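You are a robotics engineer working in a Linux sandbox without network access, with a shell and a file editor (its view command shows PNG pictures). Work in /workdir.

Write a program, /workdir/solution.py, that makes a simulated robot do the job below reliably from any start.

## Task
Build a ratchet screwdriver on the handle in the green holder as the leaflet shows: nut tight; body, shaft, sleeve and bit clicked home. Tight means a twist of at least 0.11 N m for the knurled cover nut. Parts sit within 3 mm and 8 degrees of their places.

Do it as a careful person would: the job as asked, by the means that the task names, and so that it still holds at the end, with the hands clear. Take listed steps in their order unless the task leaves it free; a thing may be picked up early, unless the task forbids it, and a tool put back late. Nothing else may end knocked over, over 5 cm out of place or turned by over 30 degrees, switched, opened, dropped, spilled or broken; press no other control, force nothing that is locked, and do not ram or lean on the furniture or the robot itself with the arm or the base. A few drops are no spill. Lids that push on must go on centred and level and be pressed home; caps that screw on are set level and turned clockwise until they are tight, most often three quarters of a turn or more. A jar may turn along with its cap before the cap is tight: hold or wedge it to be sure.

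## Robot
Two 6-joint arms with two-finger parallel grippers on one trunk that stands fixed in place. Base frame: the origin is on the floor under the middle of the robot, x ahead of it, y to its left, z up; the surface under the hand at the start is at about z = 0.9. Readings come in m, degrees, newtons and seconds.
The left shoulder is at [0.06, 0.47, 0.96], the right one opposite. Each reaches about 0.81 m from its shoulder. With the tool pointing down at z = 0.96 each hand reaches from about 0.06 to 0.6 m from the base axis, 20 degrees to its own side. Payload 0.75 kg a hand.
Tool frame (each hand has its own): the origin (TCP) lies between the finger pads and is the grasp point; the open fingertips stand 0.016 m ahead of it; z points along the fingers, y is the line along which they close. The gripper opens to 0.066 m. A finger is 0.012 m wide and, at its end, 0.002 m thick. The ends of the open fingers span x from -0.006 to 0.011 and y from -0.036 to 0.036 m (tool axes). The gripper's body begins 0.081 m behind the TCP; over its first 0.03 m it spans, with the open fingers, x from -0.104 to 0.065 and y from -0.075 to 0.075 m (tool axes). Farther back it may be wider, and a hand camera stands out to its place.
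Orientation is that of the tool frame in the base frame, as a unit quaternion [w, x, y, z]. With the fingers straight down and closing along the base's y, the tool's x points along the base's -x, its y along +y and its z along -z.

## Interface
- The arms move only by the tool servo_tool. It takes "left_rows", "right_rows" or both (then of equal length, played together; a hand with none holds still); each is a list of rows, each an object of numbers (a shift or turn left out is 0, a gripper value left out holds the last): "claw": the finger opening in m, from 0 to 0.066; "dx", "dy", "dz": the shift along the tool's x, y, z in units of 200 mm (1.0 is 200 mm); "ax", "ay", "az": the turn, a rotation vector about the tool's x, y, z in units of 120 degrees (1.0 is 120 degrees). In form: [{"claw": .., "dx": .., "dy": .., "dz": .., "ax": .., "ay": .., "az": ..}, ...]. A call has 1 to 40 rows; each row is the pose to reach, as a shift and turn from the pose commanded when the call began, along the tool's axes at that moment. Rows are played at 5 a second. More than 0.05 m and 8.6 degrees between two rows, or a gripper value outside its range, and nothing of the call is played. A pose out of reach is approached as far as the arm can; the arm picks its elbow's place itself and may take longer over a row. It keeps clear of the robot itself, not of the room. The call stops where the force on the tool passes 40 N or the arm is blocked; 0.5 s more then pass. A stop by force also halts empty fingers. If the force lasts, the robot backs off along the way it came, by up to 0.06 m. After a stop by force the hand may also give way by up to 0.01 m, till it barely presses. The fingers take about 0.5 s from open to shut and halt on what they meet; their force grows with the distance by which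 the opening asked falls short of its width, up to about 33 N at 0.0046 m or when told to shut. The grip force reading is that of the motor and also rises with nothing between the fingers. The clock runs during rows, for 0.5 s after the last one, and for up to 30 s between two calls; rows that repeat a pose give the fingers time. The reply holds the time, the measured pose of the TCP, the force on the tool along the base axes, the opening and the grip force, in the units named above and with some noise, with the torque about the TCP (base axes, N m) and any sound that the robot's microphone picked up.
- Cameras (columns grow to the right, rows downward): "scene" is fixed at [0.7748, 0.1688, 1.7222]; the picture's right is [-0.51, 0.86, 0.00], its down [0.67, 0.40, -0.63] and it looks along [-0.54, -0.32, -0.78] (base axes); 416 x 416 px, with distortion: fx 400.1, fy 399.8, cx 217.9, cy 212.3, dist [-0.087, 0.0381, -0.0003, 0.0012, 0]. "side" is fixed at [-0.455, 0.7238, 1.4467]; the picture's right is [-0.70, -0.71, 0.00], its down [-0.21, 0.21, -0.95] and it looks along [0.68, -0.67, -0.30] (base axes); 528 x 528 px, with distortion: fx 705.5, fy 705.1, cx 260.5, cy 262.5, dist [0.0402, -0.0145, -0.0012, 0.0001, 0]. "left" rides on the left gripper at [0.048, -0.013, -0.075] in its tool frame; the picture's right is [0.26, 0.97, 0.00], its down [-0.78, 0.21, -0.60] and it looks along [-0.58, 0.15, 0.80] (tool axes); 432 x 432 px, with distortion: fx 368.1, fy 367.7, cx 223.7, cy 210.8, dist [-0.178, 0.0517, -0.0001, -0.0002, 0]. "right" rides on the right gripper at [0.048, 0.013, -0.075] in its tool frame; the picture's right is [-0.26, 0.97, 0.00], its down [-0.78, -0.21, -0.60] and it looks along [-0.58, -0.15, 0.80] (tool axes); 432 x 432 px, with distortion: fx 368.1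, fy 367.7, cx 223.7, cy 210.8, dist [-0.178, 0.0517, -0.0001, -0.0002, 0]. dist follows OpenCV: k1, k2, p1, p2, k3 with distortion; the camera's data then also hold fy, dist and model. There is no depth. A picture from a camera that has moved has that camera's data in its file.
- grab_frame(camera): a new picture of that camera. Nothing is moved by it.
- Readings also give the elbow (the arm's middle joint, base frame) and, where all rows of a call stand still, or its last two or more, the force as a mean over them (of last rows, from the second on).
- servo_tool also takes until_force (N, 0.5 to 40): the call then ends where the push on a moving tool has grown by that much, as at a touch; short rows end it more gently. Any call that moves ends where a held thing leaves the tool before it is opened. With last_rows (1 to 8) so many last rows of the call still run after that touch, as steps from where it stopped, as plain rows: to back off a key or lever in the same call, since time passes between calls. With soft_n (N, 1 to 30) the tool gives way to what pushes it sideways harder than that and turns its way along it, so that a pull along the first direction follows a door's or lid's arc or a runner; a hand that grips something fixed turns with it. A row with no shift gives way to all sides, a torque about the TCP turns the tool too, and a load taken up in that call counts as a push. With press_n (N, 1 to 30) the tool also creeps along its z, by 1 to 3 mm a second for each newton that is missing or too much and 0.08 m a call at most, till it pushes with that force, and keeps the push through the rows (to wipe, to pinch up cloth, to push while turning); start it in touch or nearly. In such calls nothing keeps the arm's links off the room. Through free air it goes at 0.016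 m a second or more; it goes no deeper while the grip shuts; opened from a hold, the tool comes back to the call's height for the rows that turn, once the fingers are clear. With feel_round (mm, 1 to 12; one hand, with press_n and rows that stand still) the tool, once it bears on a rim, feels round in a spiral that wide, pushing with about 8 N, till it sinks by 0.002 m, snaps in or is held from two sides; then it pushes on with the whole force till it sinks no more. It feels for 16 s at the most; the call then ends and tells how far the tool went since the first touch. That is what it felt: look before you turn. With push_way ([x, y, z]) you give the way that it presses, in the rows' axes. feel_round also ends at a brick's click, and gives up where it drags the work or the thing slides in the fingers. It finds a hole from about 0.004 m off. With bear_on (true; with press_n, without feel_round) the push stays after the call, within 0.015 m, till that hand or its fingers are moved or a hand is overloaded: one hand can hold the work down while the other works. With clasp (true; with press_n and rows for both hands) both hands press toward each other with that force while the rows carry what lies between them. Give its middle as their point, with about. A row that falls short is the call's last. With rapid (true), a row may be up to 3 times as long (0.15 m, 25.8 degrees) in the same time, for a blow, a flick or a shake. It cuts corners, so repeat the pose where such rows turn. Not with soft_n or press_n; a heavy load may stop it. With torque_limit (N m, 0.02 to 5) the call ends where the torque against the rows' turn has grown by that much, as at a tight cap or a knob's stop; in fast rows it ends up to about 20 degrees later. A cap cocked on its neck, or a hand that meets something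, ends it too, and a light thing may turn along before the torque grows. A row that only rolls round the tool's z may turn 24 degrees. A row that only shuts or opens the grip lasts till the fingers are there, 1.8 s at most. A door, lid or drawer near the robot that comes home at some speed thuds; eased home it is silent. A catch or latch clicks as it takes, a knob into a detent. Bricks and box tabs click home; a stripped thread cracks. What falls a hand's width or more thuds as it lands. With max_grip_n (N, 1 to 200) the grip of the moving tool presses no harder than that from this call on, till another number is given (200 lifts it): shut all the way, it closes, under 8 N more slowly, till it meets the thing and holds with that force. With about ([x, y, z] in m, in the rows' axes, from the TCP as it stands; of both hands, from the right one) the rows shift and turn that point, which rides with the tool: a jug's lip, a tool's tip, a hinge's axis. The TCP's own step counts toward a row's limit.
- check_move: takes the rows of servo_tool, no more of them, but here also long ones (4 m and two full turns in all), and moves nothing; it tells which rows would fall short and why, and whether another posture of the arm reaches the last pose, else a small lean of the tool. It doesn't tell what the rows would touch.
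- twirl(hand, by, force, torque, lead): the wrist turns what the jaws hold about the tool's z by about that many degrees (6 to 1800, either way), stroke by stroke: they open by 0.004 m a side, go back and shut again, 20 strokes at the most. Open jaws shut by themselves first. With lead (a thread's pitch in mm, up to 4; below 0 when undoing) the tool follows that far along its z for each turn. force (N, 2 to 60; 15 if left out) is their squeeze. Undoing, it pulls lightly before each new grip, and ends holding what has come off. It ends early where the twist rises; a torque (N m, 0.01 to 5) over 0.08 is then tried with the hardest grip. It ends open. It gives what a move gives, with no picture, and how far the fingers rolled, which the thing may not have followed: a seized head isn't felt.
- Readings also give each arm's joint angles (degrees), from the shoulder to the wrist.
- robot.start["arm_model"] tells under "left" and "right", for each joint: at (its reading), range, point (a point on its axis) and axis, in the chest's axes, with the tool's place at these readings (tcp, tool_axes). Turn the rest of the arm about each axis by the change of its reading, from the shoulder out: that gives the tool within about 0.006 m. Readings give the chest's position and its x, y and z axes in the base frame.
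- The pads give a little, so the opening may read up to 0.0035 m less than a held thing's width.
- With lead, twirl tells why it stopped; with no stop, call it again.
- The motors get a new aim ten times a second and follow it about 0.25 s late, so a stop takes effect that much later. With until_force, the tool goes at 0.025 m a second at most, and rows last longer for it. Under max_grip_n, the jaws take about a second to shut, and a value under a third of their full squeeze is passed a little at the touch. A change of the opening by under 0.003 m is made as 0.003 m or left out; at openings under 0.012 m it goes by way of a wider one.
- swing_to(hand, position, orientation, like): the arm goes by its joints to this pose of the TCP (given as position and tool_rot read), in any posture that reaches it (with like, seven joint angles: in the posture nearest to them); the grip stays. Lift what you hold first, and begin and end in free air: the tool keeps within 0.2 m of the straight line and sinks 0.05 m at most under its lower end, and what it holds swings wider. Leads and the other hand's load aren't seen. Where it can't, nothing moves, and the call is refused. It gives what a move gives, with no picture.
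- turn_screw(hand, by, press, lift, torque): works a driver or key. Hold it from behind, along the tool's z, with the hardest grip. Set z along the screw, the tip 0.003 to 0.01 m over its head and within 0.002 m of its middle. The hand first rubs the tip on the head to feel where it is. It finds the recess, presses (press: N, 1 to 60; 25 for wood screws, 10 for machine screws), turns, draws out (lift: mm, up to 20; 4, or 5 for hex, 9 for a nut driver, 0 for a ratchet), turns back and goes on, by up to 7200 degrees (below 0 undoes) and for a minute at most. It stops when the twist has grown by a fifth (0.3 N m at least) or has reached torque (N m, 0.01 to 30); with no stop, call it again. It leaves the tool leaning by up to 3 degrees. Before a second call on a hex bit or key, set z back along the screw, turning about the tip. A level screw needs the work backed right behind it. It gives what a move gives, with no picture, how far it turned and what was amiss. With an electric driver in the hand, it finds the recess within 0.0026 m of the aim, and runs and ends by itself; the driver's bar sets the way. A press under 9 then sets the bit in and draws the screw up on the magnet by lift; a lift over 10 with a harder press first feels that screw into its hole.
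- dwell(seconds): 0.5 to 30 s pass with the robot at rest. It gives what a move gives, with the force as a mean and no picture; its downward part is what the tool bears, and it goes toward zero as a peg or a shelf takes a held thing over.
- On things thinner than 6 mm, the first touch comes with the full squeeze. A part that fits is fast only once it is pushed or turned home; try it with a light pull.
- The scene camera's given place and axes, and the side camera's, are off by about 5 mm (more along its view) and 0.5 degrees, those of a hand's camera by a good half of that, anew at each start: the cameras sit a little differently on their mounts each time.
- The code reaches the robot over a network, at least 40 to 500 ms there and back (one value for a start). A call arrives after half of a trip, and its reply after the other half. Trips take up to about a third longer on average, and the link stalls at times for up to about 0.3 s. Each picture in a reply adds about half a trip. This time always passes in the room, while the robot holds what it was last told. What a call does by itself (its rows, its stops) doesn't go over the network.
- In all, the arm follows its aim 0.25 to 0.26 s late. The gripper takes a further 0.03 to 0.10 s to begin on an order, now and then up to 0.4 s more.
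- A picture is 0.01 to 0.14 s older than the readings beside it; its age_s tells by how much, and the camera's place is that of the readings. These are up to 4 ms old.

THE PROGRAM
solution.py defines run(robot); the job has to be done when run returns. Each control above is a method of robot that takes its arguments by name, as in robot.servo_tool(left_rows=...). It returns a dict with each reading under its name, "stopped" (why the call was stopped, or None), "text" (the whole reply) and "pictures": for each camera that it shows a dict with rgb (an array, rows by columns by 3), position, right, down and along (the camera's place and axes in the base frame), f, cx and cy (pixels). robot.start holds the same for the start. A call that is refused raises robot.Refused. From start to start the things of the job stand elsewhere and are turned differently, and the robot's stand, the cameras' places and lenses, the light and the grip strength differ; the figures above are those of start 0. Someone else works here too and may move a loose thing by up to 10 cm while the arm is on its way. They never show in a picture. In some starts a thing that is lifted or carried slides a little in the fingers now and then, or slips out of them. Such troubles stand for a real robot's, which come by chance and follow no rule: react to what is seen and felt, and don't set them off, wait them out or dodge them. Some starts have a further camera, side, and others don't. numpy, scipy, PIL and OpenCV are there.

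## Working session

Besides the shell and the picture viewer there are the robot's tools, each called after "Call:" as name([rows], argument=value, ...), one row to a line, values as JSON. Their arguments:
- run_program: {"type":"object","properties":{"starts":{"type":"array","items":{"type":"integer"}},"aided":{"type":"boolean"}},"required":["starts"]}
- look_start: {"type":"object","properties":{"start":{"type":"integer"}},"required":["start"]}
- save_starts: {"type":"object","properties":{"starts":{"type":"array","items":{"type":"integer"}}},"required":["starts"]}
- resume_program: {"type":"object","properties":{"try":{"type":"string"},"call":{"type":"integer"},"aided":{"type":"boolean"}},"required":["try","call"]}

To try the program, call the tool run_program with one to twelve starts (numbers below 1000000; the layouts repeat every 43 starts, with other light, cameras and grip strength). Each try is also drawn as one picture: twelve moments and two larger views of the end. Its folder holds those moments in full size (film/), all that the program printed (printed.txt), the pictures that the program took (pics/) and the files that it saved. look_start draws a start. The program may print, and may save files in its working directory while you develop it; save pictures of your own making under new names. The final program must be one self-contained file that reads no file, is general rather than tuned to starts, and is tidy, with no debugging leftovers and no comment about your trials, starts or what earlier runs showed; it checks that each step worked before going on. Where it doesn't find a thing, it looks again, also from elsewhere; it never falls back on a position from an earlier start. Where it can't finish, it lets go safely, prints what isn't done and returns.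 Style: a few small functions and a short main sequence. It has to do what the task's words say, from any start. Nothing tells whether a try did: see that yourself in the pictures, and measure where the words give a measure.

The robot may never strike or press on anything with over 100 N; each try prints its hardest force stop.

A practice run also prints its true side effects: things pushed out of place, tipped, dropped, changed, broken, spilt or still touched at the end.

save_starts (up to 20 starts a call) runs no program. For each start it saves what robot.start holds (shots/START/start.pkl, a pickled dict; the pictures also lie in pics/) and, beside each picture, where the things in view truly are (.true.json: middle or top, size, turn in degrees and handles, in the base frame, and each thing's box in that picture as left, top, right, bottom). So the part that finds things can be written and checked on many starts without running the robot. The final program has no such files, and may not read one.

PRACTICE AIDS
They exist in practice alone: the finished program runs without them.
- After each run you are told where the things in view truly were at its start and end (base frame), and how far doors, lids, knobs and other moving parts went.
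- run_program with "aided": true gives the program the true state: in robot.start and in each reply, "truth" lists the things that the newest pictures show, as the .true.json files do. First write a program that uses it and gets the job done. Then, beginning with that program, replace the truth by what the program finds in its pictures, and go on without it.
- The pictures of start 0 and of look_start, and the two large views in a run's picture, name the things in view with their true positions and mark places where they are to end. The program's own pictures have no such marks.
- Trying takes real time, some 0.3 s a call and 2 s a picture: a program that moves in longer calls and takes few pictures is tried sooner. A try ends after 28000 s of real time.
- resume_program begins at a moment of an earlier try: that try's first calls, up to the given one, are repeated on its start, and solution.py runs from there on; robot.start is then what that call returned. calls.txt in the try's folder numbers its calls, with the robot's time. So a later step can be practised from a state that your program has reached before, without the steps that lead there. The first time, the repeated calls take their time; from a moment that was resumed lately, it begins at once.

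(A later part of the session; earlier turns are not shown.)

```bash
cd /workdir/src; cat d_hand.py e_bench.py
```

```text
# ---------------------------------------------------------------- the hands

PLAY = np.array([0.11, 1.0, 0.42, 0.17, 0.3, 0.17]) * DEG
STIFFNESS = np.array([2.4, 2.65, 4.5, 0.9, 1.5, 0.15]) / DEG


class Hand:
    """One arm: its readings, corrected by what its camera has seen, and moves that allow for the joints' friction."""

    def __init__(self, robot, side):
        self.robot, self.side, self.reply = robot, side, robot.start
        self.aim, self.clicked = self.reading(), False
        self.offsets, self.checked, self.memory = np.zeros(6), None, []
        self.sag, self.play = np.array([0, 1.25, 0.25, 0, 0.1, 0]) * DEG, PLAY.copy()
        across = 1 if side == 'right' else -1
        self.rest = frame([0.28, -0.45 * across, 1.18]) @ pointing(0, 0)
        self.mount = shift(48.25, 12.8 * across, -74.3) @ spin(z=-165.16 * across) @ spin(y=36.65) @ spin(z=-90)
        self.mount = self.mount @ nudged(np.eye(4), self.mount_error())

    def mount_error(self):
        """How the camera sits on its mount, by the fingers in its first picture."""
        return fit(Picture(self.reply['pictures'][self.side]),
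                   lambda x: self.fingers(inv(self.mount @ nudged(np.eye(4), x)), self.width(), FINGER),
                   np.array([2, 2, 4, 0.25, 0.25, 0.25]) * UNITS)[1]

    def read(self, name):
        return self.reply[f'{self.side}_{name}']

    def reading(self):
        return frame(self.read('position'), Rotation.from_quat(np.roll(self.read('tool_rot'), -1)).as_matrix())

    def width(self):
        return self.read('gripper_width') / MM

    def angles(self):
        return joints(self.side, self.reading())

    def pose(self):
        return forward(self.side, self.angles() + self.offsets)

    def correct(self, pose):
        """Takes this, which the camera has shown, for its true pose."""
        self.offsets, self.checked = joints(self.side, pose) - self.angles(), self.angles()
        self.memory.append((self.checked, self.offsets))

    def recall(self, pose):
        """Takes up the correction from the posture that was most like that of this pose."""
        if self.memory:
            self.offsets = min(self.memory[::-1], key=lambda entry: abs(entry[0] - joints(self.side, pose)).sum())[1]

    def resting(self):
        return np.linalg.norm((self.pose() - self.rest)[:3, 3]) < 0.06

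    def doubt(self, scale=1):
        """By how many mm and degrees its pose may be off, after the way it has come since its camera checked it."""
        if self.checked is None:
            return np.repeat([6, 3], 3) * scale
        way = abs(self.angles() - self.checked).sum() / DEG
        return np.minimum(np.repeat([1, 0.3], 3) * min(0.5 + 0.04 * way, 4) * scale, 4.5)

    def fingers(self, tool, opening, shape=FINGER.mask()):
        return [(shape, tool @ frame([0, side * opening * MM / 2, 0], np.diag([1, side, 1]))) for side in (1, -1)]

    def limbs(self, tool, opening):
        pitch, roll = joints(self.side, tool)[4:] / DEG
        wrist = tool @ frame([0, 0, -WRIST_TO_TCP]) @ spin(z=-roll) @ spin(y=-pitch)
        return self.fingers(tool, opening) + [(GRIPPER, tool), (FOREARM_SHAPE, wrist)]

    def levers(self, point):
        """How far a point of the tool moves for each joint's turn."""
        q = self.angles() + self.offsets
        return np.array([(forward(self.side, q + 1e-5 * unit) - forward(self.side, q)) @ point[:, 3] / 1e-5
                         for unit in np.eye(6)])[:, :3]

    def snap(self):
        return Picture(self.robot.grab_frame(camera=self.side)['pictures'][self.side])

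    def send(self, aims, opening=None, lag=30, **options):
        """Plays poses as rows; the arm has to end within lag mm of them."""
        for first in range(0, len(aims), 40):
            rows = []
            for aim in aims[first:first + 40]:
                amounts = change(np.eye(4), inv(self.aim) @ aim) / np.repeat([0.2, 120 * DEG], 3)
                rows.append(dict(zip(('dx', 'dy', 'dz', 'ax', 'ay', 'az'), map(float, amounts))))
                if opening is not None:
                    rows[-1]['claw'] = float(min(opening, 66) * MM)
            self.reply = self.robot.servo_tool(**{f'{self.side}_rows': rows}, **options)
            self.clicked |= 'snap' in self.reply['text']
            held = forward(self.side, self.angles() - self.sag)
            trouble = self.reply['stopped'] or np.linalg.norm(held[:3, 3] - aim[:3, 3]) > lag * MM and 'the arm is held back'
            self.aim = held if trouble else aim
            require(not trouble, trouble)

    def swing(self, pose):
        """Through free air to a pose; this also makes sure where the arm is told to be."""
        rotation = np.roll(Rotation.from_matrix(pose[:3, :3]).as_quat(), 1)
        like = np.insert(joints(self.side, pose) / DEG, 2, 0)
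        self.reply = self.robot.swing_to(hand=self.side, position=pose[:3, 3].tolist(), orientation=rotation.tolist(),
                                         like=like.tolist())
        self.aim = pose

    def grip(self, opening, force=200):
        self.send([self.aim] * 2, opening, max_grip_n=force)
        return self.width()

    def drive(self, goals, opening=None, learn=True):
        """Through joint angles: each joint is led by its play in the way it turns, and at the end eased again."""
        ways = np.clip(np.diff([self.angles(), *goals], axis=0) / (0.03 * DEG), -1, 1)
        for k in range(1, len(ways)):
            ways[k] = np.where(ways[k] == 0, ways[k - 1], ways[k])
        aims = [goal - self.sag + way * self.play for goal, way in zip(goals, ways)]
        aims = [forward(self.side, q) for q in aims + [aims[-1]] * 2 + [goals[-1] - self.sag]]
        self.send([aim for pair in zip([self.aim] + aims, aims) for aim in between(*pair, 48, 8.4)], opening)
        if learn:
            miss = np.clip(self.angles() - goals[-1], -1.5 * DEG, 1.5 * DEG)
            lesson = np.array([0.2, 0.5, 0.25, 0.2, 0.25, 0.2]) * miss * (abs(ways[-1]) == 1)
            self.sag += 0.55 * lesson
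            self.play = np.clip(self.play - 0.45 * lesson * ways[-1], 0.5 * PLAY, 1.7 * PLAY)

    def way(self, poses, step):
        """Poses along straight ways from here through the given ones, turning as the joints would."""
        way = []
        for start, end in zip((self.pose(), *poses), poses):
            first, last = joints(self.side, start), joints(self.side, end)
            count = int(max(np.linalg.norm(end[:3, 3] - start[:3, 3]) / MM, 4 * abs(last - first).max() / DEG) / step) + 1
            for place, q in zip(np.linspace(start[:3, 3], end[:3, 3], count + 1)[1:], np.linspace(first, last, count + 1)[1:]):
                way.append(forward(self.side, np.clip(joints(self.side, frame(place, forward(self.side, q)[:3, :3])), *RANGES)))
        return np.array(way)

    def move(self, *poses, step=20, opening=None, learn=True):
        self.drive(joints(self.side, self.way(poses, step)) - self.offsets, opening, learn)

    def rise(self, height):
        self.move(shift(z=height) @ self.pose(), step=5)

    def finest_joints(self, point):
        """The shoulder, for the height, and the two joints that move a point of the tool sideways most finely."""
        levers = self.levers(point)
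        lengths = np.linalg.norm(levers, axis=1) + 1e-6
        coarseness = PLAY * lengths / MM + 0.08 / lengths
        return max(([1, *pair] for pair in combinations((0, 2, 3, 4), 2)),
                   key=lambda trio: abs(np.linalg.det(levers[trio])) / lengths[trio].prod() / coarseness[trio[1:]].sum())

    def settle(self, goal, point, within, slack=1):
        """Brings a point of the tool to its goal: within so many mm sideways, and slack mm in height.

        The joints stick and slip, so the last bit is tried with few of them, from a run-up, till it fits."""
        for count in range(20):
            trio, miss = self.finest_joints(point), change(self.pose() @ point, goal @ point)
            per_mm = MM / np.linalg.norm(self.levers(point)[trio], axis=1)
            misses = np.linalg.solve(self.levers(point)[trio].T, miss[:3]) / per_mm
            needed = abs(misses) > np.array([slack, within, within]) * max(1, count / 10)
            if (abs(misses) > [5, 3, 3]).any() or np.linalg.norm(miss[3:]) > 1.3 * DEG:
                self.move(goal)
            elif needed.any():
                run_up = -np.sign(misses) * [0, 2.4, 2.4] * (abs(misses) < 1.4)
                self.drive([self.angles() + step * needed * per_mm @ np.eye(6)[trio] for step in (run_up, run_up, misses)])
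            else:
                break

    def above(self, goal, point):
        return (self.pose() @ point - goal @ point)[2, 3] / MM

    def dip(self, goal, point):
        """Down by the shoulder alone, so that no other joint slips, to the goal's height or till held up."""
        per_mm = np.eye(6)[1] * MM / np.linalg.norm(self.levers(point)[1])
        for extra in (0, 1.5, 3):
            rest = self.above(goal, point)
            if rest > 0.5:
                self.drive([self.angles() + per_mm * (rest + extra) * share for share in (0.3, 0.6, 1)], learn=False)

    def touch(self, point):
        """Down in short steps till held up."""
        for _ in range(8):
            self.dip(goal := shift(z=-3) @ self.pose(), point)
            if self.above(goal, point) > 1.8:
                break

    def enter(self, goal, point):
        """Lines up a point of the tool so that the shoulder alone takes it through its goal, and does so."""
        per_mm = np.eye(6)[1] * MM / np.linalg.norm(self.levers(point)[1])
        self.settle(forward(self.side, joints(self.side, goal) - 4 * per_mm), point, 0.3, 2)
        self.dip(shift(z=-2) @ goal, point)

    def sink(self, goal, point):
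        """Straight down in short stages to the goal or till held up."""
        extra = 0
        while (rest := self.above(goal, point)) > 0.8 and extra < 7:
            self.move(shift(z=max(rest - 5, 0) - extra) @ goal, step=2, learn=False)
            extra = 0 if rest - self.above(goal, point) > 1 else extra + 2.5

    def press(self, point, force):
        """Pushes straight down with a point of the tool, each joint led by its share of the load, and eases again."""
        load = -self.levers(point)[:, 2] * force / STIFFNESS + np.eye(6)[1] * self.play
        for shares in ((0.2, 0.4, 0.6, 0.8, 1, 1, 1, 1), (0.6, 0.3, 0)):
            self.send([forward(self.side, self.angles() - self.sag + load * share) for share in shares], lag=150)


# ---------------------------------------------------------------- what is known of the bench

class Thing:
    """Something rigid, whose pose is kept relative to what carries it."""

    def __init__(self, name, shape, parent=None, local=np.eye(4), kind=None):
        self.name, self.shape, self.parent, self.local, self.kind = name, shape, parent, local, kind
        self.known, self.missed, self.misfits, self.width, self.leeway = False, False, 0, 0, 0

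    def pose(self):
        return self.parent.pose() @ self.local if self.parent else self.local

    def root(self):
        return self.parent.root() if isinstance(self.parent, Thing) else self

    def points(self):
        return apply(self.pose(), self.shape.skin)

    def shown(self, matches, least, unseen=True):
        """Whether its edges are matched this well; less is asked of one that has proved hard to see."""
        return bool(matches[self] > least - min(self.leeway, 0.15)) if self in matches else unseen

    def put(self, parent, pose):
        self.parent, self.local = parent, inv(parent.pose()) @ pose if parent else pose


class Bench:
    def __init__(self, robot):
        self.robot, self.left, self.right = robot, Hand(robot, 'left'), Hand(robot, 'right')
        self.hands = self.right, self.left
        self.board, self.holder = Thing('board', board_shape()), Thing('holder', holder_shape())
        self.leaflet = Thing('leaflet', leaflet_shape())
        self.handle = Thing('handle', handle_shape(), self.holder, shift(z=8))
        self.parts = [Thing(kind.name, SHAPES[kind.name.split()[0]], kind.rack and self.board, shift(*kind.rack or ()), kind)
                      for kind in KINDS]
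        self.things = [self.board, self.holder, self.leaflet, self.handle, *self.parts]

    def known(self, but=None):
        return [thing for thing in self.things if thing.known and thing is not but]

    def host(self, part):
        return next(thing for thing in self.things if thing.name == part.kind.host)

    def seat(self, part):
        return self.host(part).pose() @ shift(*part.kind.seat)

    def finished(self, but):
        """A copy with the other parts on their seats."""
        later = copy(self)
        later.things = [copy(thing) if thing.kind and thing is not but else thing for thing in self.things]
        for part in later.known(but):
            if part.kind:
                part.parent, part.local = later.host(part), shift(*part.kind.seat)
        return later

    def load(self, hand):
        return next((part for part in self.parts if part.parent is hand), None)

    def on_board(self, points):
        """How many mm inside the board's outline the points lie."""
        return (np.array([62, 140]) - abs(apply(inv(self.board.pose()), points)[..., :2]) / MM).min(-1)

    def footing(self, pose):
        """What carries a loose part in this pose: the board, or else nothing."""
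        return self.board if pose[2, 3] > TABLE + 0.02 and self.on_board(pose[:3, 3]) > -10 else None

    def off_holes(self, points):
        """How many mm from the nearest of the board's holes the points lie."""
        return np.linalg.norm(apply(inv(self.board.pose()), points)[:, None, :2] / MM - HOLES, axis=2).min(1)

    def ground(self, points):
        """The spots under these points: on the board, on the holder's foot or on the table."""
        on_foot = (abs(apply(inv(self.holder.pose()), points)[:, :2]) < [37.5 * MM, 49.5 * MM]).all(1)
        return np.c_[points[:, :2], np.where(self.on_board(points) > 0, self.board.pose()[2, 3], TABLE + 7.8 * MM * on_foot)]


class Obstacles:
    """Things that the hands have to keep clear of."""

    def __init__(self, things):
        self.shapes = [(thing.shape, thing.pose()) for thing in things]
        self.large = [(shape, inv(pose)) for shape, pose in self.shapes if np.ptp(shape.skin, axis=0).max() > 0.09]
        self.points, self.rooms = np.vstack([np.zeros((0, 3)), *(thing.points() for thing in things)]), {}

    def room(self, hand, tool, opening, load=None):
        """The gap in mm between them and the hand with its load, less an allowance that grows away from the fingertips."""
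        def least(gaps, points):
            allowance = np.minimum(0.06 * np.linalg.norm(points - (tool @ TIP)[:3, 3], axis=1), 10 * MM)
            return (gaps - allowance).min(initial=1) / MM

        key = hand.side, opening, (tool.round(5) + 0).tobytes()
        if key not in self.rooms:
            limbs = hand.limbs(tool, opening) + ([(load.shape, tool @ load.local)] if load else [])
            own = np.vstack([apply(pose, shape.skin) for shape, pose in limbs]) + [0, 0, 2 * MM]
            gaps = [least(own[:, 2] - TABLE, own)] + [least(shape.distance(apply(back, own)), own) for shape, back in self.large]
            for shape, pose in limbs:
                local = apply(inv(pose), self.points)
                near = ((local > shape.skin.min(0) - 0.03) & (local < shape.skin.max(0) + 0.03)).all(1)
                gaps.append(least(shape.distance(local[near]), self.points[near]))
            self.rooms[key] = min(gaps)
        return self.rooms[key]

    def near(self, pose):
        """Their points near a pose, other than those of the board."""
        return self.points[(abs(self.points - pose[:3, 3]).max(1) < 0.09) & (abs(self.points[:, 2] - TABLE - 0.025) > 1e-4)]

    def seen(self, hand, tool, points, opening=66):
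        """Which of the points the hand's camera would see."""
        camera = tool @ hand.mount
        local = apply(inv(camera), points)
        seen = abs(local[:, :2]).max(1) < 0.52 * local[:, 2]
        for shape, pose in self.shapes + hand.fingers(tool, opening):
            seen[seen] = ~shape.hides((inv(pose) @ camera)[:3, 3], apply(inv(pose), points[seen]), -0.2 * MM)
        return seen
```

```bash
cd /workdir/src; cat f_plan.py g_look.py
```

```text
# ---------------------------------------------------------------- planning

# picks, holds: the tool's poses in the part's frame, before and after the fingers have shut and so turned the part square
Grasps = namedtuple('Grasps', 'picks holds widths costs')
# onward: for a stand, [(hand, grasps with the cost of the rest of the way, obstacles)]
Place = namedtuple('Place', 'parent poses mouth depth onward', defaults=(0, 0, ()))
Move = namedtuple('Move', 'cost hand pick hold width place target', defaults=[None] * 6)
RELAY = 50
CORNERS = np.c_[np.r_[oblong(0, 24, -81) - [105, 0, 0], oblong(66, 24, -68), oblong(32, 75, -72)] * MM, np.ones(12)].T


def strain(hand, tools):
    """How awkward the poses are for the arm and its camera; 1000 and more is too awkward."""
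    _, shoulder, elbow, twist, pitch, roll = joints(hand.side, shift(z=25) @ tools).T / DEG
    beyond = np.max([33 - elbow, elbow - 165, shoulder - 62, 20 - pitch, pitch - 120, abs(roll) - 158, abs(twist) - 150,
                     8 - ((tools[..., 2, :] @ CORNERS).min(-1).T - TABLE) / MM, 100 * tools[..., 2, 2].T + 30], axis=0)
    view = np.arccos(-(tools @ hand.mount)[..., 2, 2].T) / DEG
    return (np.maximum(0, 62 - elbow) + 0.05 * abs(roll) + 0.1 * abs(twist) + 0.4 * abs(view - 45)
            + 0.5 * np.maximum(0, view - 58) + 2 * np.maximum(0, beyond + 10) + 1000 * (beyond > 0)).T


def crowding(obstacles, hand, tool, opening):
    """What it costs that the hand comes close to something as it goes down to this pose."""
    room = obstacles.room(hand, tool, opening)
    if room > -0.8:
        room = min(room, obstacles.room(hand, shift(z=35) @ tool, opening))
    return 8 * max(0, 2.5 - room) + 1000 * (room < -0.8)


def lying(part):
    """The part's pose as it lies along x, with its middle over the origin."""
    roll = -azimuth(part.local[2]) if isinstance(part.parent, Hand) else 90 * part.name.startswith('pawl')
    pose = spin(y=90 + 5.5 * (part.name == 'body')) @ shift(z=-part.kind.height / 2) @ spin(z=roll)
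    return frame([0, 0, -apply(pose, part.shape.skin)[:, 2].min()]) @ pose


def grasps(part, pose):
    """The ways to take the part as it stands, lies or stands on its head in this pose."""
    kind, high, sites = part.kind, 0.72 * part.kind.height, []
    if abs(pose[2, 2]) > 0.7:
        level = shift(z=kind.grip) if upright(pose) else shift(z=high) @ spin(x=180)
        flats = spin(z=30 * (kind.symmetry == 60))
        sites = [(site, site, kind.width, 0) for site in turned(pose @ level @ flats, kind.step)]
    else:
        width, middle, floor = max(kind.width, 7.5), kind.height / 2, apply(pose, part.shape.skin)[:, 2].min()
        holds = [(kind.grip, 0, 0, 0, width, 0), (high, 0, 0, 0, width, 10)]
        holds += [(middle, skew, 0, 0, width * 1.1 + 0.25 * abs(skew), 30 + abs(skew)) for skew in (-35, -18, 18, 35)]
        holds += [(middle, 90, 90, aside, kind.height, 30 + 4 * abs(aside)) for aside in (-2.5, 0, 2.5) if kind.height < 32]
        for (along, before, after, aside, across, cost), heading, side in product(holds, (0, 180), (0, 15, -15)):
            site = frame((pose @ shift(z=along))[:3, 3]) @ spin(z=azimuth(pose[:, 2]) + heading)
            sink = min((site[2, 3] - floor) / MM - 1.2 - abs(side) / 12, 3)
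            sites.append((*(site @ spin(z=skew) @ shift(x=aside, z=-sink) @ spin(x=side) for skew in (before, after)),
                          across, cost + abs(side)))
    leans = np.array([pointing(0, lean) @ inv(TIP @ shift(x=np.clip(lean / 10, -4.5, 4.5))) for lean in range(-50, 61, 5)])
    return Grasps(*(np.vstack([inv(pose) @ site[k] @ leans for site in sites]) for k in (0, 1)),
                  *(np.repeat([site[k] for site in sites], len(leans)) for k in (2, 3)))


def only(ways, chosen):
    return Grasps(*(column[chosen] for column in ways))


def square(ways):
    """Those of the ways in which the fingers close straight across the part's axis."""
    return only(ways, abs(ways.picks[:, 2, 1]) < 0.1)


def watchful(hand, ways):
    """Those of the ways in which the camera sees, from aslant above, the spot under the part's foot."""
    eyes = ways.holds @ hand.mount
    spot = np.linalg.inv(eyes) @ [0, 0, -8 * MM, 1]
    return square(only(ways, (abs(spot[:, 1]) < 0.52 * spot[:, 2]) & (eyes[:, 2, 2] > -0.9) & (ways.holds[:, 2, 2] < -0.8)))


def costs(hand, ways, poses):
    return ways.costs + strain(hand, poses[:, None] @ ways.holds)


def usable(hand, ways, poses, obstacles, gap):
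    """Those of the ways that suit the part in one of these poses, with what that costs added."""
    table = ways.costs + strain(hand, poses[:, None] @ ways.picks)
    for row, k in np.argwhere(table < 1000):
        table[row, k] += crowding(obstacles, hand, poses[row] @ ways.picks[k], ways.widths[k] + gap)
    return only(ways._replace(costs=table.min(0)), table.min(0) < 1000)


def rests(place):
    """For each pose of a place, a column of the least that the way on from there can cost."""
    tables = [RELAY + costs(hand, ways, place.poses) for hand, ways, _ in place.onward]
    return np.hstack(tables or [np.zeros((len(place.poses), 1))]).min(1, initial=1000, keepdims=True)


def easiest(hand, ways, place, obstacles, limit=1000):
    """The easiest of the ways to hold the part at the place; it has no hand if none costs less than the limit."""
    poses, rest, best = shift(z=place.depth) @ place.poses, rests(place), Move(limit)
    if rest.min(initial=1000) + ways.costs.min(initial=1000) >= limit:
        return best
    table = costs(hand, ways, poses) + rest
    for count, (row, k) in enumerate(zip(*np.unravel_index(np.argsort(table, axis=None)[:4000], table.shape))):
        if table[row, k] + 0.1 * count >= best.cost:
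            break
        cost = table[row, k] + crowding(obstacles, hand, poses[row] @ ways.holds[k], ways.widths[k] + 6)
        if cost < best.cost and place.onward:
            cost += RELAY - rest[row, 0] + min(easiest(other, next_ways, Place(None, place.poses[[row]]), later).cost
                                               for other, next_ways, later in place.onward)
        if cost < best.cost:
            best = Move(cost, hand, ways.picks[k], ways.holds[k], ways.widths[k], place, place.poses[row])
    return best


def stand(bench, part, attitude, obstacles):
    """The free places round the holder and on the board where the part can be set down in this attitude."""
    (x, y), poses = bench.holder.pose()[:2, 3], [np.zeros((0, 4, 4))]
    spots = bench.ground(grid((x - 0.085, x + 0.05), (y - 0.15, 0.12), 20))
    for spot, turning in product(spots, turned(np.eye(4), 20) @ attitude):
        pose = frame(spot) @ turning
        points = apply(pose, part.shape.skin)
        foot = points[points[:, 2] < spot[2] + 2 * MM]
        if (min(bench.on_board(foot).min(), bench.off_holes(foot).min() - 4) > 5 if bench.footing(pose)
                else bench.on_board(points).max() < -10):
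            if part.shape.distance(apply(inv(pose), obstacles.near(pose))).min(initial=1) > 8 * MM:
                poses.append(pose[None])
    return Place(None, np.vstack(poses))


def spare_hole(bench):
    return Place(bench.board, turned(bench.board.pose() @ shift(*SPARE_HOLE, -8), 30), 8, 2)


def next_move(bench, part, later=None):
    """The easiest move of the part to its seat, or else to a stand from which it gets there, now or on the later bench.

    Parts go to their seats from upright; what lies is stood up first, and what stands on its head is laid down before that."""
    kind, source, later, right = part.kind, part.pose(), later or bench, bench.right
    now, then = Obstacles(bench.known(but=part)), Obstacles(later.known(but=part))
    seat = Place(bench.host(part), turned(later.seat(part), kind.symmetry), kind.mouth, kind.depth)
    moves = [easiest(right, usable(right, watchful(right, grasps(part, source)), source[None], then, 9), seat, then)]
    if moves[0].cost < RELAY + 10:
        return moves[0]
    last = usable(right, watchful(right, grasps(part, np.eye(4))), shift(z=kind.depth) @ seat.poses, then, 6)
    standing = spare_hole(bench) if kind.name == 'shaft' else stand(bench, part, np.eye(4), now)
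    standing, raising = standing._replace(onward=[(right, last, then)]), square(grasps(part, lying(part)))
    onward = [(hand, raising._replace(costs=(costs(hand, raising, standing.poses) + rests(standing)).min(0, initial=1000)), then)
              for hand in bench.hands]
    ways = {hand: usable(hand, grasps(part, source), source[None], now, 9) for hand in bench.hands}
    for place, hand in product((standing, stand(bench, part, lying(part), now)._replace(onward=onward)), bench.hands):
        moves.append(easiest(hand, ways[hand], place, now, min(move.cost for move in moves)))
    return min(moves, key=lambda move: move.cost)


def within_reach(hand, pose, elbow=31):
    """The pose, drawn toward the shoulder as far as the arm needs to reach it."""
    while joints(hand.side, pose)[2] < elbow * DEG:
        pose = frame(0.01 * (SHOULDER[hand.side] - pose[:3, 3]) * [1, 1, 0.3]) @ pose
    return pose


def detours(ends):
    """Pairs of poses by which a way may lead: ever higher above its ends and nearer to the robot, and then anywhere."""
    top = max(end[2, 3] for end in ends)
    for rise, back in sorted(product((0, 25, 50, 90, 140, 200), (0, 60, 130)), key=sum):
        yield [shift(-back, 0, rise + (top - end[2, 3]) / MM) @ end for end in ends]
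    for _ in range(400):
        yield [shift(*np.random.uniform((-130, -130, 0), (30, 130, 200))) @ end for end in ends]


def route(hand, goal, opening, obstacles, load):
    """The poses of a way to the goal that leads up, across and down, as low and as straight as the obstacles allow."""
    def from_ends(tool):
        return min(np.linalg.norm((tool - end)[:3, 3]) for end in ends)

    ends, best = (hand.pose(), goal), (-4, None)
    for count, detour in enumerate(detours(ends)):
        poses = [within_reach(hand, pose) for pose in detour] + [within_reach(hand, goal, 25)]
        way = hand.way(poses, 25)
        tools = [tool for tool in sorted(way, key=from_ends) if from_ends(tool) > 0.015]
        if (abs(np.diff(joints(hand.side, way), axis=0)).max() < 30 * DEG
                and all(obstacles.room(hand, tool, opening, load) > best[0] + 2 for tool in tools)):
            best = min((obstacles.room(hand, tool, opening, load) for tool in tools), default=20), poses
        if best[0] > (14 if count < 17 else 2):
            break
    require(best[1], 'the way is blocked')
    return best[1]


def vantage(bench, points, distance, leans, obstacles):
    """The hand and the pose from which its camera sees most of the points, from above and from this distance."""
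    best = 1000, None, None
    for hand in bench.hands:
        back = frame(-(hand.mount @ frame([0, 0, distance]))[:3, 3])
        tools = np.array([frame(points.mean(0)) @ pointing(heading, lean) @ back
                          for heading in np.arange(0, 360, 20) + np.random.uniform(20) for lean in leans])
        for cost, tool in sorted(zip(strain(hand, tools), tools), key=lambda option: option[0]):
            if cost < best[0]:
                cost += 200 * (1 - obstacles.seen(hand, tool, points).mean())
            if cost < best[0] and obstacles.room(hand, tool, 66) > 70 * distance:
                best = cost, hand, tool
    return best[1:]


# ---------------------------------------------------------------- looking

ROUGH = np.array([8, 8, 0, 0, 0, 1.5])
STILL, HELD = np.array([1, 1, 0.1, 0, 0, 0.4]), np.array([0.8, 0.15, 0.8, 0.5, 2, 2])
STANDING, SEATED = np.array([1, 1, 0.2, 0.7, 0.7, 2]), np.array([0.3, 0.3, 2, 0.7, 0.7, 1.5])


def travel(bench, hand, goal, opening=None):
    for other in bench.hands:
        if other is not hand and not other.resting():
            park(bench, other)
    fly(bench, hand, goal, opening)


def fly(bench, hand, goal, opening):
    load = bench.load(hand)
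    hand.recall(goal)
    poses = route(hand, goal, max(hand.width(), opening or 0), Obstacles(bench.known(but=load)), load)
    hand.move(*poses, opening=opening)


def park(bench, hand):
    fly(bench, hand, hand.rest, None)
    hand.swing(hand.rest)


def pivot(thing):
    """The frame, in its parent's, in which a thing may be off: held things turn about the fingertips."""
    if not isinstance(thing.parent, Hand) or abs(thing.local[1, 2]) > 0.7:
        return frame(thing.local[:3, 3])
    return TIP @ spin(y=azimuth(thing.local[[2, 0], 2]))


def look(bench, hand, anchor, loose={}, picture=None):
    """Corrects the hand's pose by the anchor, and those of the loose things {thing: spread}, from a picture.

    Returns how well the edges of each thing in view are matched."""
    picture, tool, things = picture or hand.snap(), hand.pose(), bench.known()
    loose = {**{thing: STILL for thing in things if thing.parent is None and thing is not anchor.root()},
             **{bench.handle: np.array([0.2, 0.2, 0.02, 0.4, 0.4, 0.7])}, **loose}
    pivots, masks = [pivot(thing) for thing in loose], hand.fingers(inv(hand.mount), hand.width())

    def locals_(x):
        return {thing: about @ nudged(np.eye(4), amounts) @ inv(about) @ thing.local
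                for thing, about, amounts in zip(loose, pivots, x[6:].reshape(-1, 6))}

    def scene(x):
        moved, poses = locals_(x), {None: np.eye(4), hand: nudged(tool, x[:6])}
        view = inv(poses[hand] @ hand.mount)

        def placed(thing):
            if thing not in poses:
                poses[thing] = placed(thing.parent) @ moved.get(thing, thing.local)
            return poses[thing]
        return [(thing.shape, view @ placed(thing)) for thing in things] + masks

    best = -1, None, None
    for scale in (1, 3):
        spread = np.concatenate([hand.doubt(scale), *(scale * spread for spread in loose.values())])
        score, x, owners, match = fit(picture, scene, spread * np.tile(UNITS, 1 + len(loose)))
        if np.linalg.norm(x[:3]) / MM > 3 * hand.doubt(3)[0] + 2:
            score, match = 0, 0 * match
        matches = {thing: match[owners == k].mean() for k, thing in enumerate(things) if (owners == k).sum() > 7}
        if score > best[0] + 0.02:
            best = score, x, matches
        if score > 0.5 and all(matches.get(thing, 1) > 0.45 for thing in (anchor, *loose) if thing.parent):
            break
    score, x, matches = best
    if score > 0.3:
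        for thing, local in locals_(x).items():
            thing.local = local
        if any(match > 0.45 for thing, match in matches.items() if thing.parent is not hand):
            hand.correct(nudged(tool, x[:6]))
    return matches


def look_among(bench, hand, anchor, part, spread, candidates, picture):
    """Looks at the part in whichever of the candidate poses suits the picture best; the first is the likeliest."""
    results = []
    for part.local in candidates:
        results.append((look(bench, hand, anchor, {part: spread}, picture).get(part, 0) + 0.03 * (not results), part.local))
    part.local = max(results, key=lambda result: result[0])[1]
    return look(bench, hand, anchor, {part: spread}, picture)


def turnings(part):
    """The part's pose, and the same turned about its axis where that tells."""
    angles = range(0, part.kind.symmetry, 10) if part.kind.symmetry in (60, 180) and upright(part.pose()) else [0]
    return [part.local @ spin(z=angle) for angle in angles]


def watch(bench, hand, anchor, part, spread, closely=False):
    """Looks at what is under the held part and at the part, which may have slid, swung or rolled in the fingers."""
    picture, local, about = hand.snap(), part.local, pivot(part)
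    matches = look(bench, hand, anchor, {part: spread}, picture)
    if not part.shown(matches, 0.47):
        slides = [about @ spin(y=swing) @ shift(z=-slide) @ inv(about) @ local for slide in range(-4, 13, 4) for swing in (-12, 0, 12)]
        matches = look_among(bench, hand, anchor, part, HELD, [part.local, *slides], picture)
    if closely and part in matches:
        look_among(bench, hand, anchor, part, spread, turnings(part), picture)
        matches = look_among(bench, hand, anchor, part, spread, [part.local @ shift(z=z) for z in (0, -2.5, 2.5)], picture)
    return matches


def sight(picture, camera, doubt, shapes, attitudes, spots, blur, masks=()):
    """The best score and pose of a group of [(shape, pose)] in a picture from a camera that is off by about doubt."""
    def trial(pose):
        def scene(x):
            view = inv(nudged(camera, x[:6]))
            return [(shape, view @ where) for shape, where in [(s, nudged(pose, x[6:]) @ p) for s, p in shapes] + list(masks)]

        score, x, _, _ = fit(picture, scene, np.r_[doubt, blur, blur, 0, 0, 0, 4] * np.tile(UNITS, 2))
        return score, nudged(pose, x[6:])

    poses = search(picture, inv(camera), shapes, attitudes, spots, blur)
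    return max(map(trial, poses[:6]), key=lambda result: result[0], default=(0, None))


def overlook(bench, hand, spot):
    """A picture of the table toward a spot, from high above its near edge."""
    y = np.clip(spot[1], *sorted([hand.rest[1, 3], -hand.rest[1, 3] / 20]))
    place = within_reach(hand, frame([0.3, y, 1.15]) @ pointing(0, 0), 45)[:3, 3]
    travel(bench, hand, frame(place) @ pointing(azimuth(spot[:2] - place[:2] + [0.12, 0]), 0))
    picture = hand.snap()
    picture.cover(hand.fingers(inv(hand.mount), hand.width()))
    return picture


def sightings(bench, scene, shapes, attitudes, spots):
    """Where a large thing seems to be: in the scene picture, and then from the hands along the table."""
    yield sight(scene, scene.pose, np.repeat([5, 0.5], 3), shapes, attitudes, spots, 3)
    for y in (-0.05, -0.25, 0.1, 0.25):
        hand = bench.hands[y > 0]
        picture = overlook(bench, hand, np.array([0.45, y]))
        yield sight(picture, hand.pose() @ hand.mount, hand.doubt(), shapes, attitudes, spots, 7, hand.fingers(hand.pose(), 66))


def locate(bench, scene, thing, yaws, spots, hands):
    """Finds a large thing with what it carries, and makes sure of it with these hands' cameras."""
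    group = [other for other in bench.things if other.root() is thing]
    shapes = [(other.shape, inv(thing.pose()) @ other.pose()) for other in group if not other.kind or other.kind.width > 13]
    for score, pose in sightings(bench, scene, shapes, [spin(z=yaw) for yaw in yaws], spots):
        thing.local, found = pose if score > 0.4 else thing.local, score > 0.4
        for hand in hands if found else ():
            picture = overlook(bench, hand, pose[:2, 3])
            for other in group:
                other.known = True
            loose = {thing: ROUGH} if hand is hands[0] else {}
            found = found and look(bench, hand, thing, loose, picture).get(thing, 0) > 0.35
        for other in group:
            other.known = found
        if found:
            return True


def survey(bench):
    """Finds those of the large things whose places aren't known."""
    for hand in bench.hands:
        park(bench, hand)
    scene = Picture(bench.robot.grab_frame(camera='scene')['pictures']['scene'])
    if not bench.holder.known:
        require(locate(bench, scene, bench.holder, range(-20, 21, 20), grid((0.25, 0.62), (-0.45, 0.2), 6), [bench.right]),
                'the holder is not to be seen')
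    x, y = bench.holder.pose()[:2, 3]
    if not bench.leaflet.known:
        if locate(bench, scene, bench.leaflet, range(-15, 16, 3), grid((x + 0.12, x + 0.3), (y - 0.2, y + 0.1), 8), []):
            look(bench, bench.right, bench.holder, {bench.leaflet: ROUGH})
            bench.leaflet.shape = bench.leaflet.shape.mask()
    require(locate(bench, scene, bench.board, range(-60, 61, 4), grid((0.25, 0.62), (-0.2, 0.35), 6, TABLE + 0.025), bench.hands),
            'the parts board is not to be seen')


def attitudes(part):
    """The ways in which the part may rest on the origin."""
    standing = list(turned(np.eye(4), 15)[:part.kind.symmetry % 360 // 15 or 1])
    if part.name in ('body', 'gear', 'nut', 'sleeve'):
        standing += [pose @ spin(x=180) @ shift(z=-part.kind.height) for pose in standing]
    return standing + list(turned(np.eye(4), 10) @ lying(part))


def glance(bench, part, hand, spots):
    """Looks for the part on those of the spots that the hand sees. Returns a score, a pose and which spots these are."""
    picture, others = hand.snap(), bench.known()
    look(bench, hand, bench.board, picture=picture)
    tool, camera, best = hand.pose(), hand.pose() @ hand.mount, (0, None)
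    seen = Obstacles(others).seen(hand, tool, spots + [0, 0, 3 * MM])
    masks = [(thing.shape.mask(), thing.pose()) for thing in others if thing is not bench.board] + hand.fingers(tool, 66)
    picture.cover([(shape, inv(camera) @ pose) for shape, pose in masks])
    size = max(part.kind.height, part.kind.width)
    for speck in specks(picture, inv(camera), spots[seen & (bench.off_holes(spots) > 6)], size):
        near = spots[np.linalg.norm(spots - speck, axis=1) < (0.6 * size + 3) * MM]
        score, pose = sight(picture, camera, np.repeat([1, 0.2], 3), [(part.shape, np.eye(4))], attitudes(part), near, 2, masks)
        if score > 0.3:
            score += 0.5 * distinctness(picture, apply(inv(camera) @ pose, part.shape.skin))
            best = max(best, (score, pose), key=lambda result: result[0])
    return *best, seen


def approach(bench, points, distance, leans=(-5, 5, 15, 25)):
    """Takes a camera to where it sees the points, from this distance or else from farther. Returns its hand, if any."""
    for share in (1, 1.25, 1.6):
        hand, tool = vantage(bench, points, distance * share, leans, Obstacles(bench.known()))
        if hand:
            travel(bench, hand, tool, 66)
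            return hand


def proud(part):
    """By how many mm the part stands above its seat."""
    return part.local[2, 3] / MM - part.kind.seat[2]


def verify(bench, hand, part):
    """Whether the hand's camera shows the part about where it should be; this also finds out how it sits."""
    part.known, picture, spread = True, hand.snap(), SEATED if part.parent is bench.host(part) else STANDING
    if spread is SEATED:
        heights = [shift(z=height - proud(part)) @ part.local for height in np.arange(part.kind.mouth - 1, -2, -3)]
        look_among(bench, hand, part, part, spread, [part.local, *heights], picture)
    else:
        lean = 4 if part.name == 'shaft' and upright(part.pose()) else 0.7
        look(bench, hand, part.root(), {part: np.array([3, 3, 0.1, lean, lean, 5])}, picture)
    matches = look_among(bench, hand, part.root(), part, spread / 2, turnings(part), picture)
    part.known = part.shown(matches, 0.47, unseen=False)
    if part.parent is bench.board and not part.known:
        bench.board.known = bench.board.shown(matches, 0.35)
    return part.known


def still_there(bench, part):
    """Whether the part is where it was last, unless the fingers have missed it there, or else in its rack."""
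    last, missed, part.missed = (part.parent, part.local), part.missed, False
    for part.parent, part.local in [last] * (not missed) + [(bench.board, shift(*rack)) for rack in [part.kind.rack] if rack]:
        if (hand := approach(bench, part.points(), 0.15)) and verify(bench, hand, part):
            return True
    part.parent, part.local = last
    return False


def convincing(part):
    """The score at which a find counts; small parts are more easily mistaken."""
    return (0.75 if part.kind.height * part.kind.width < 300 else 0.55) - min(part.leeway, 0.1)


def confirm(bench, part, pose, spots):
    """Whether the part, which seems to lie loose in this pose, shows there from close by."""
    points = apply(pose, part.shape.skin)
    if hand := approach(bench, points, 0.15):
        score, pose, _ = glance(bench, part, hand, spots[np.linalg.norm((spots - points.mean(0))[:, :2], axis=1) < 0.025])
        if score > convincing(part):
            part.put(bench.footing(pose), pose)
            return verify(bench, hand, part)


def comb(bench, part, last):
    """Whether the part is found on the table or the board, by a search that spreads from this point."""
    x, y = bench.holder.pose()[:2, 3]
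    spots = bench.ground(grid((x - 0.135, x + 0.21), (y - 0.34, 0.42), 2))
    chances = 1 / (1 + (np.linalg.norm((spots - last)[:, :2], axis=1) / 0.12) ** 3)
    for _ in range(25):
        likeliest = spots[np.random.choice(len(spots), 300, p=chances / chances.sum())]
        near = np.linalg.norm(likeliest[:, None] - likeliest, axis=2) < 0.09
        points = likeliest[near[near.sum(1).argmax()]]
        chances[np.linalg.norm(spots - points.mean(0), axis=1) < 0.09] *= 0.7
        if hand := approach(bench, points + [0, 0, 3 * MM], 0.27, (-35, -20, -5, 10)):
            score, pose, seen = glance(bench, part, hand, spots)
            chances[seen] *= 0.05
            if score > convincing(part) - 0.1 and confirm(bench, part, pose, spots):
                return True


def find(bench, part):
    """Looks for a part, beginning where it was last."""
    lost = part.local[:3, 3].any()
    if lost and still_there(bench, part):
        part.leeway += 0.05
    elif not bench.board.known:
        survey(bench)
        raise Mishap('the parts board has been moved')
    elif not comb(bench, part, (part.pose() if lost else (bench.board.pose() + bench.holder.pose()) / 2)[:3, 3]):
        part.leeway += 0.05
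        raise Mishap(f'the {part.name} is not to be seen')
```

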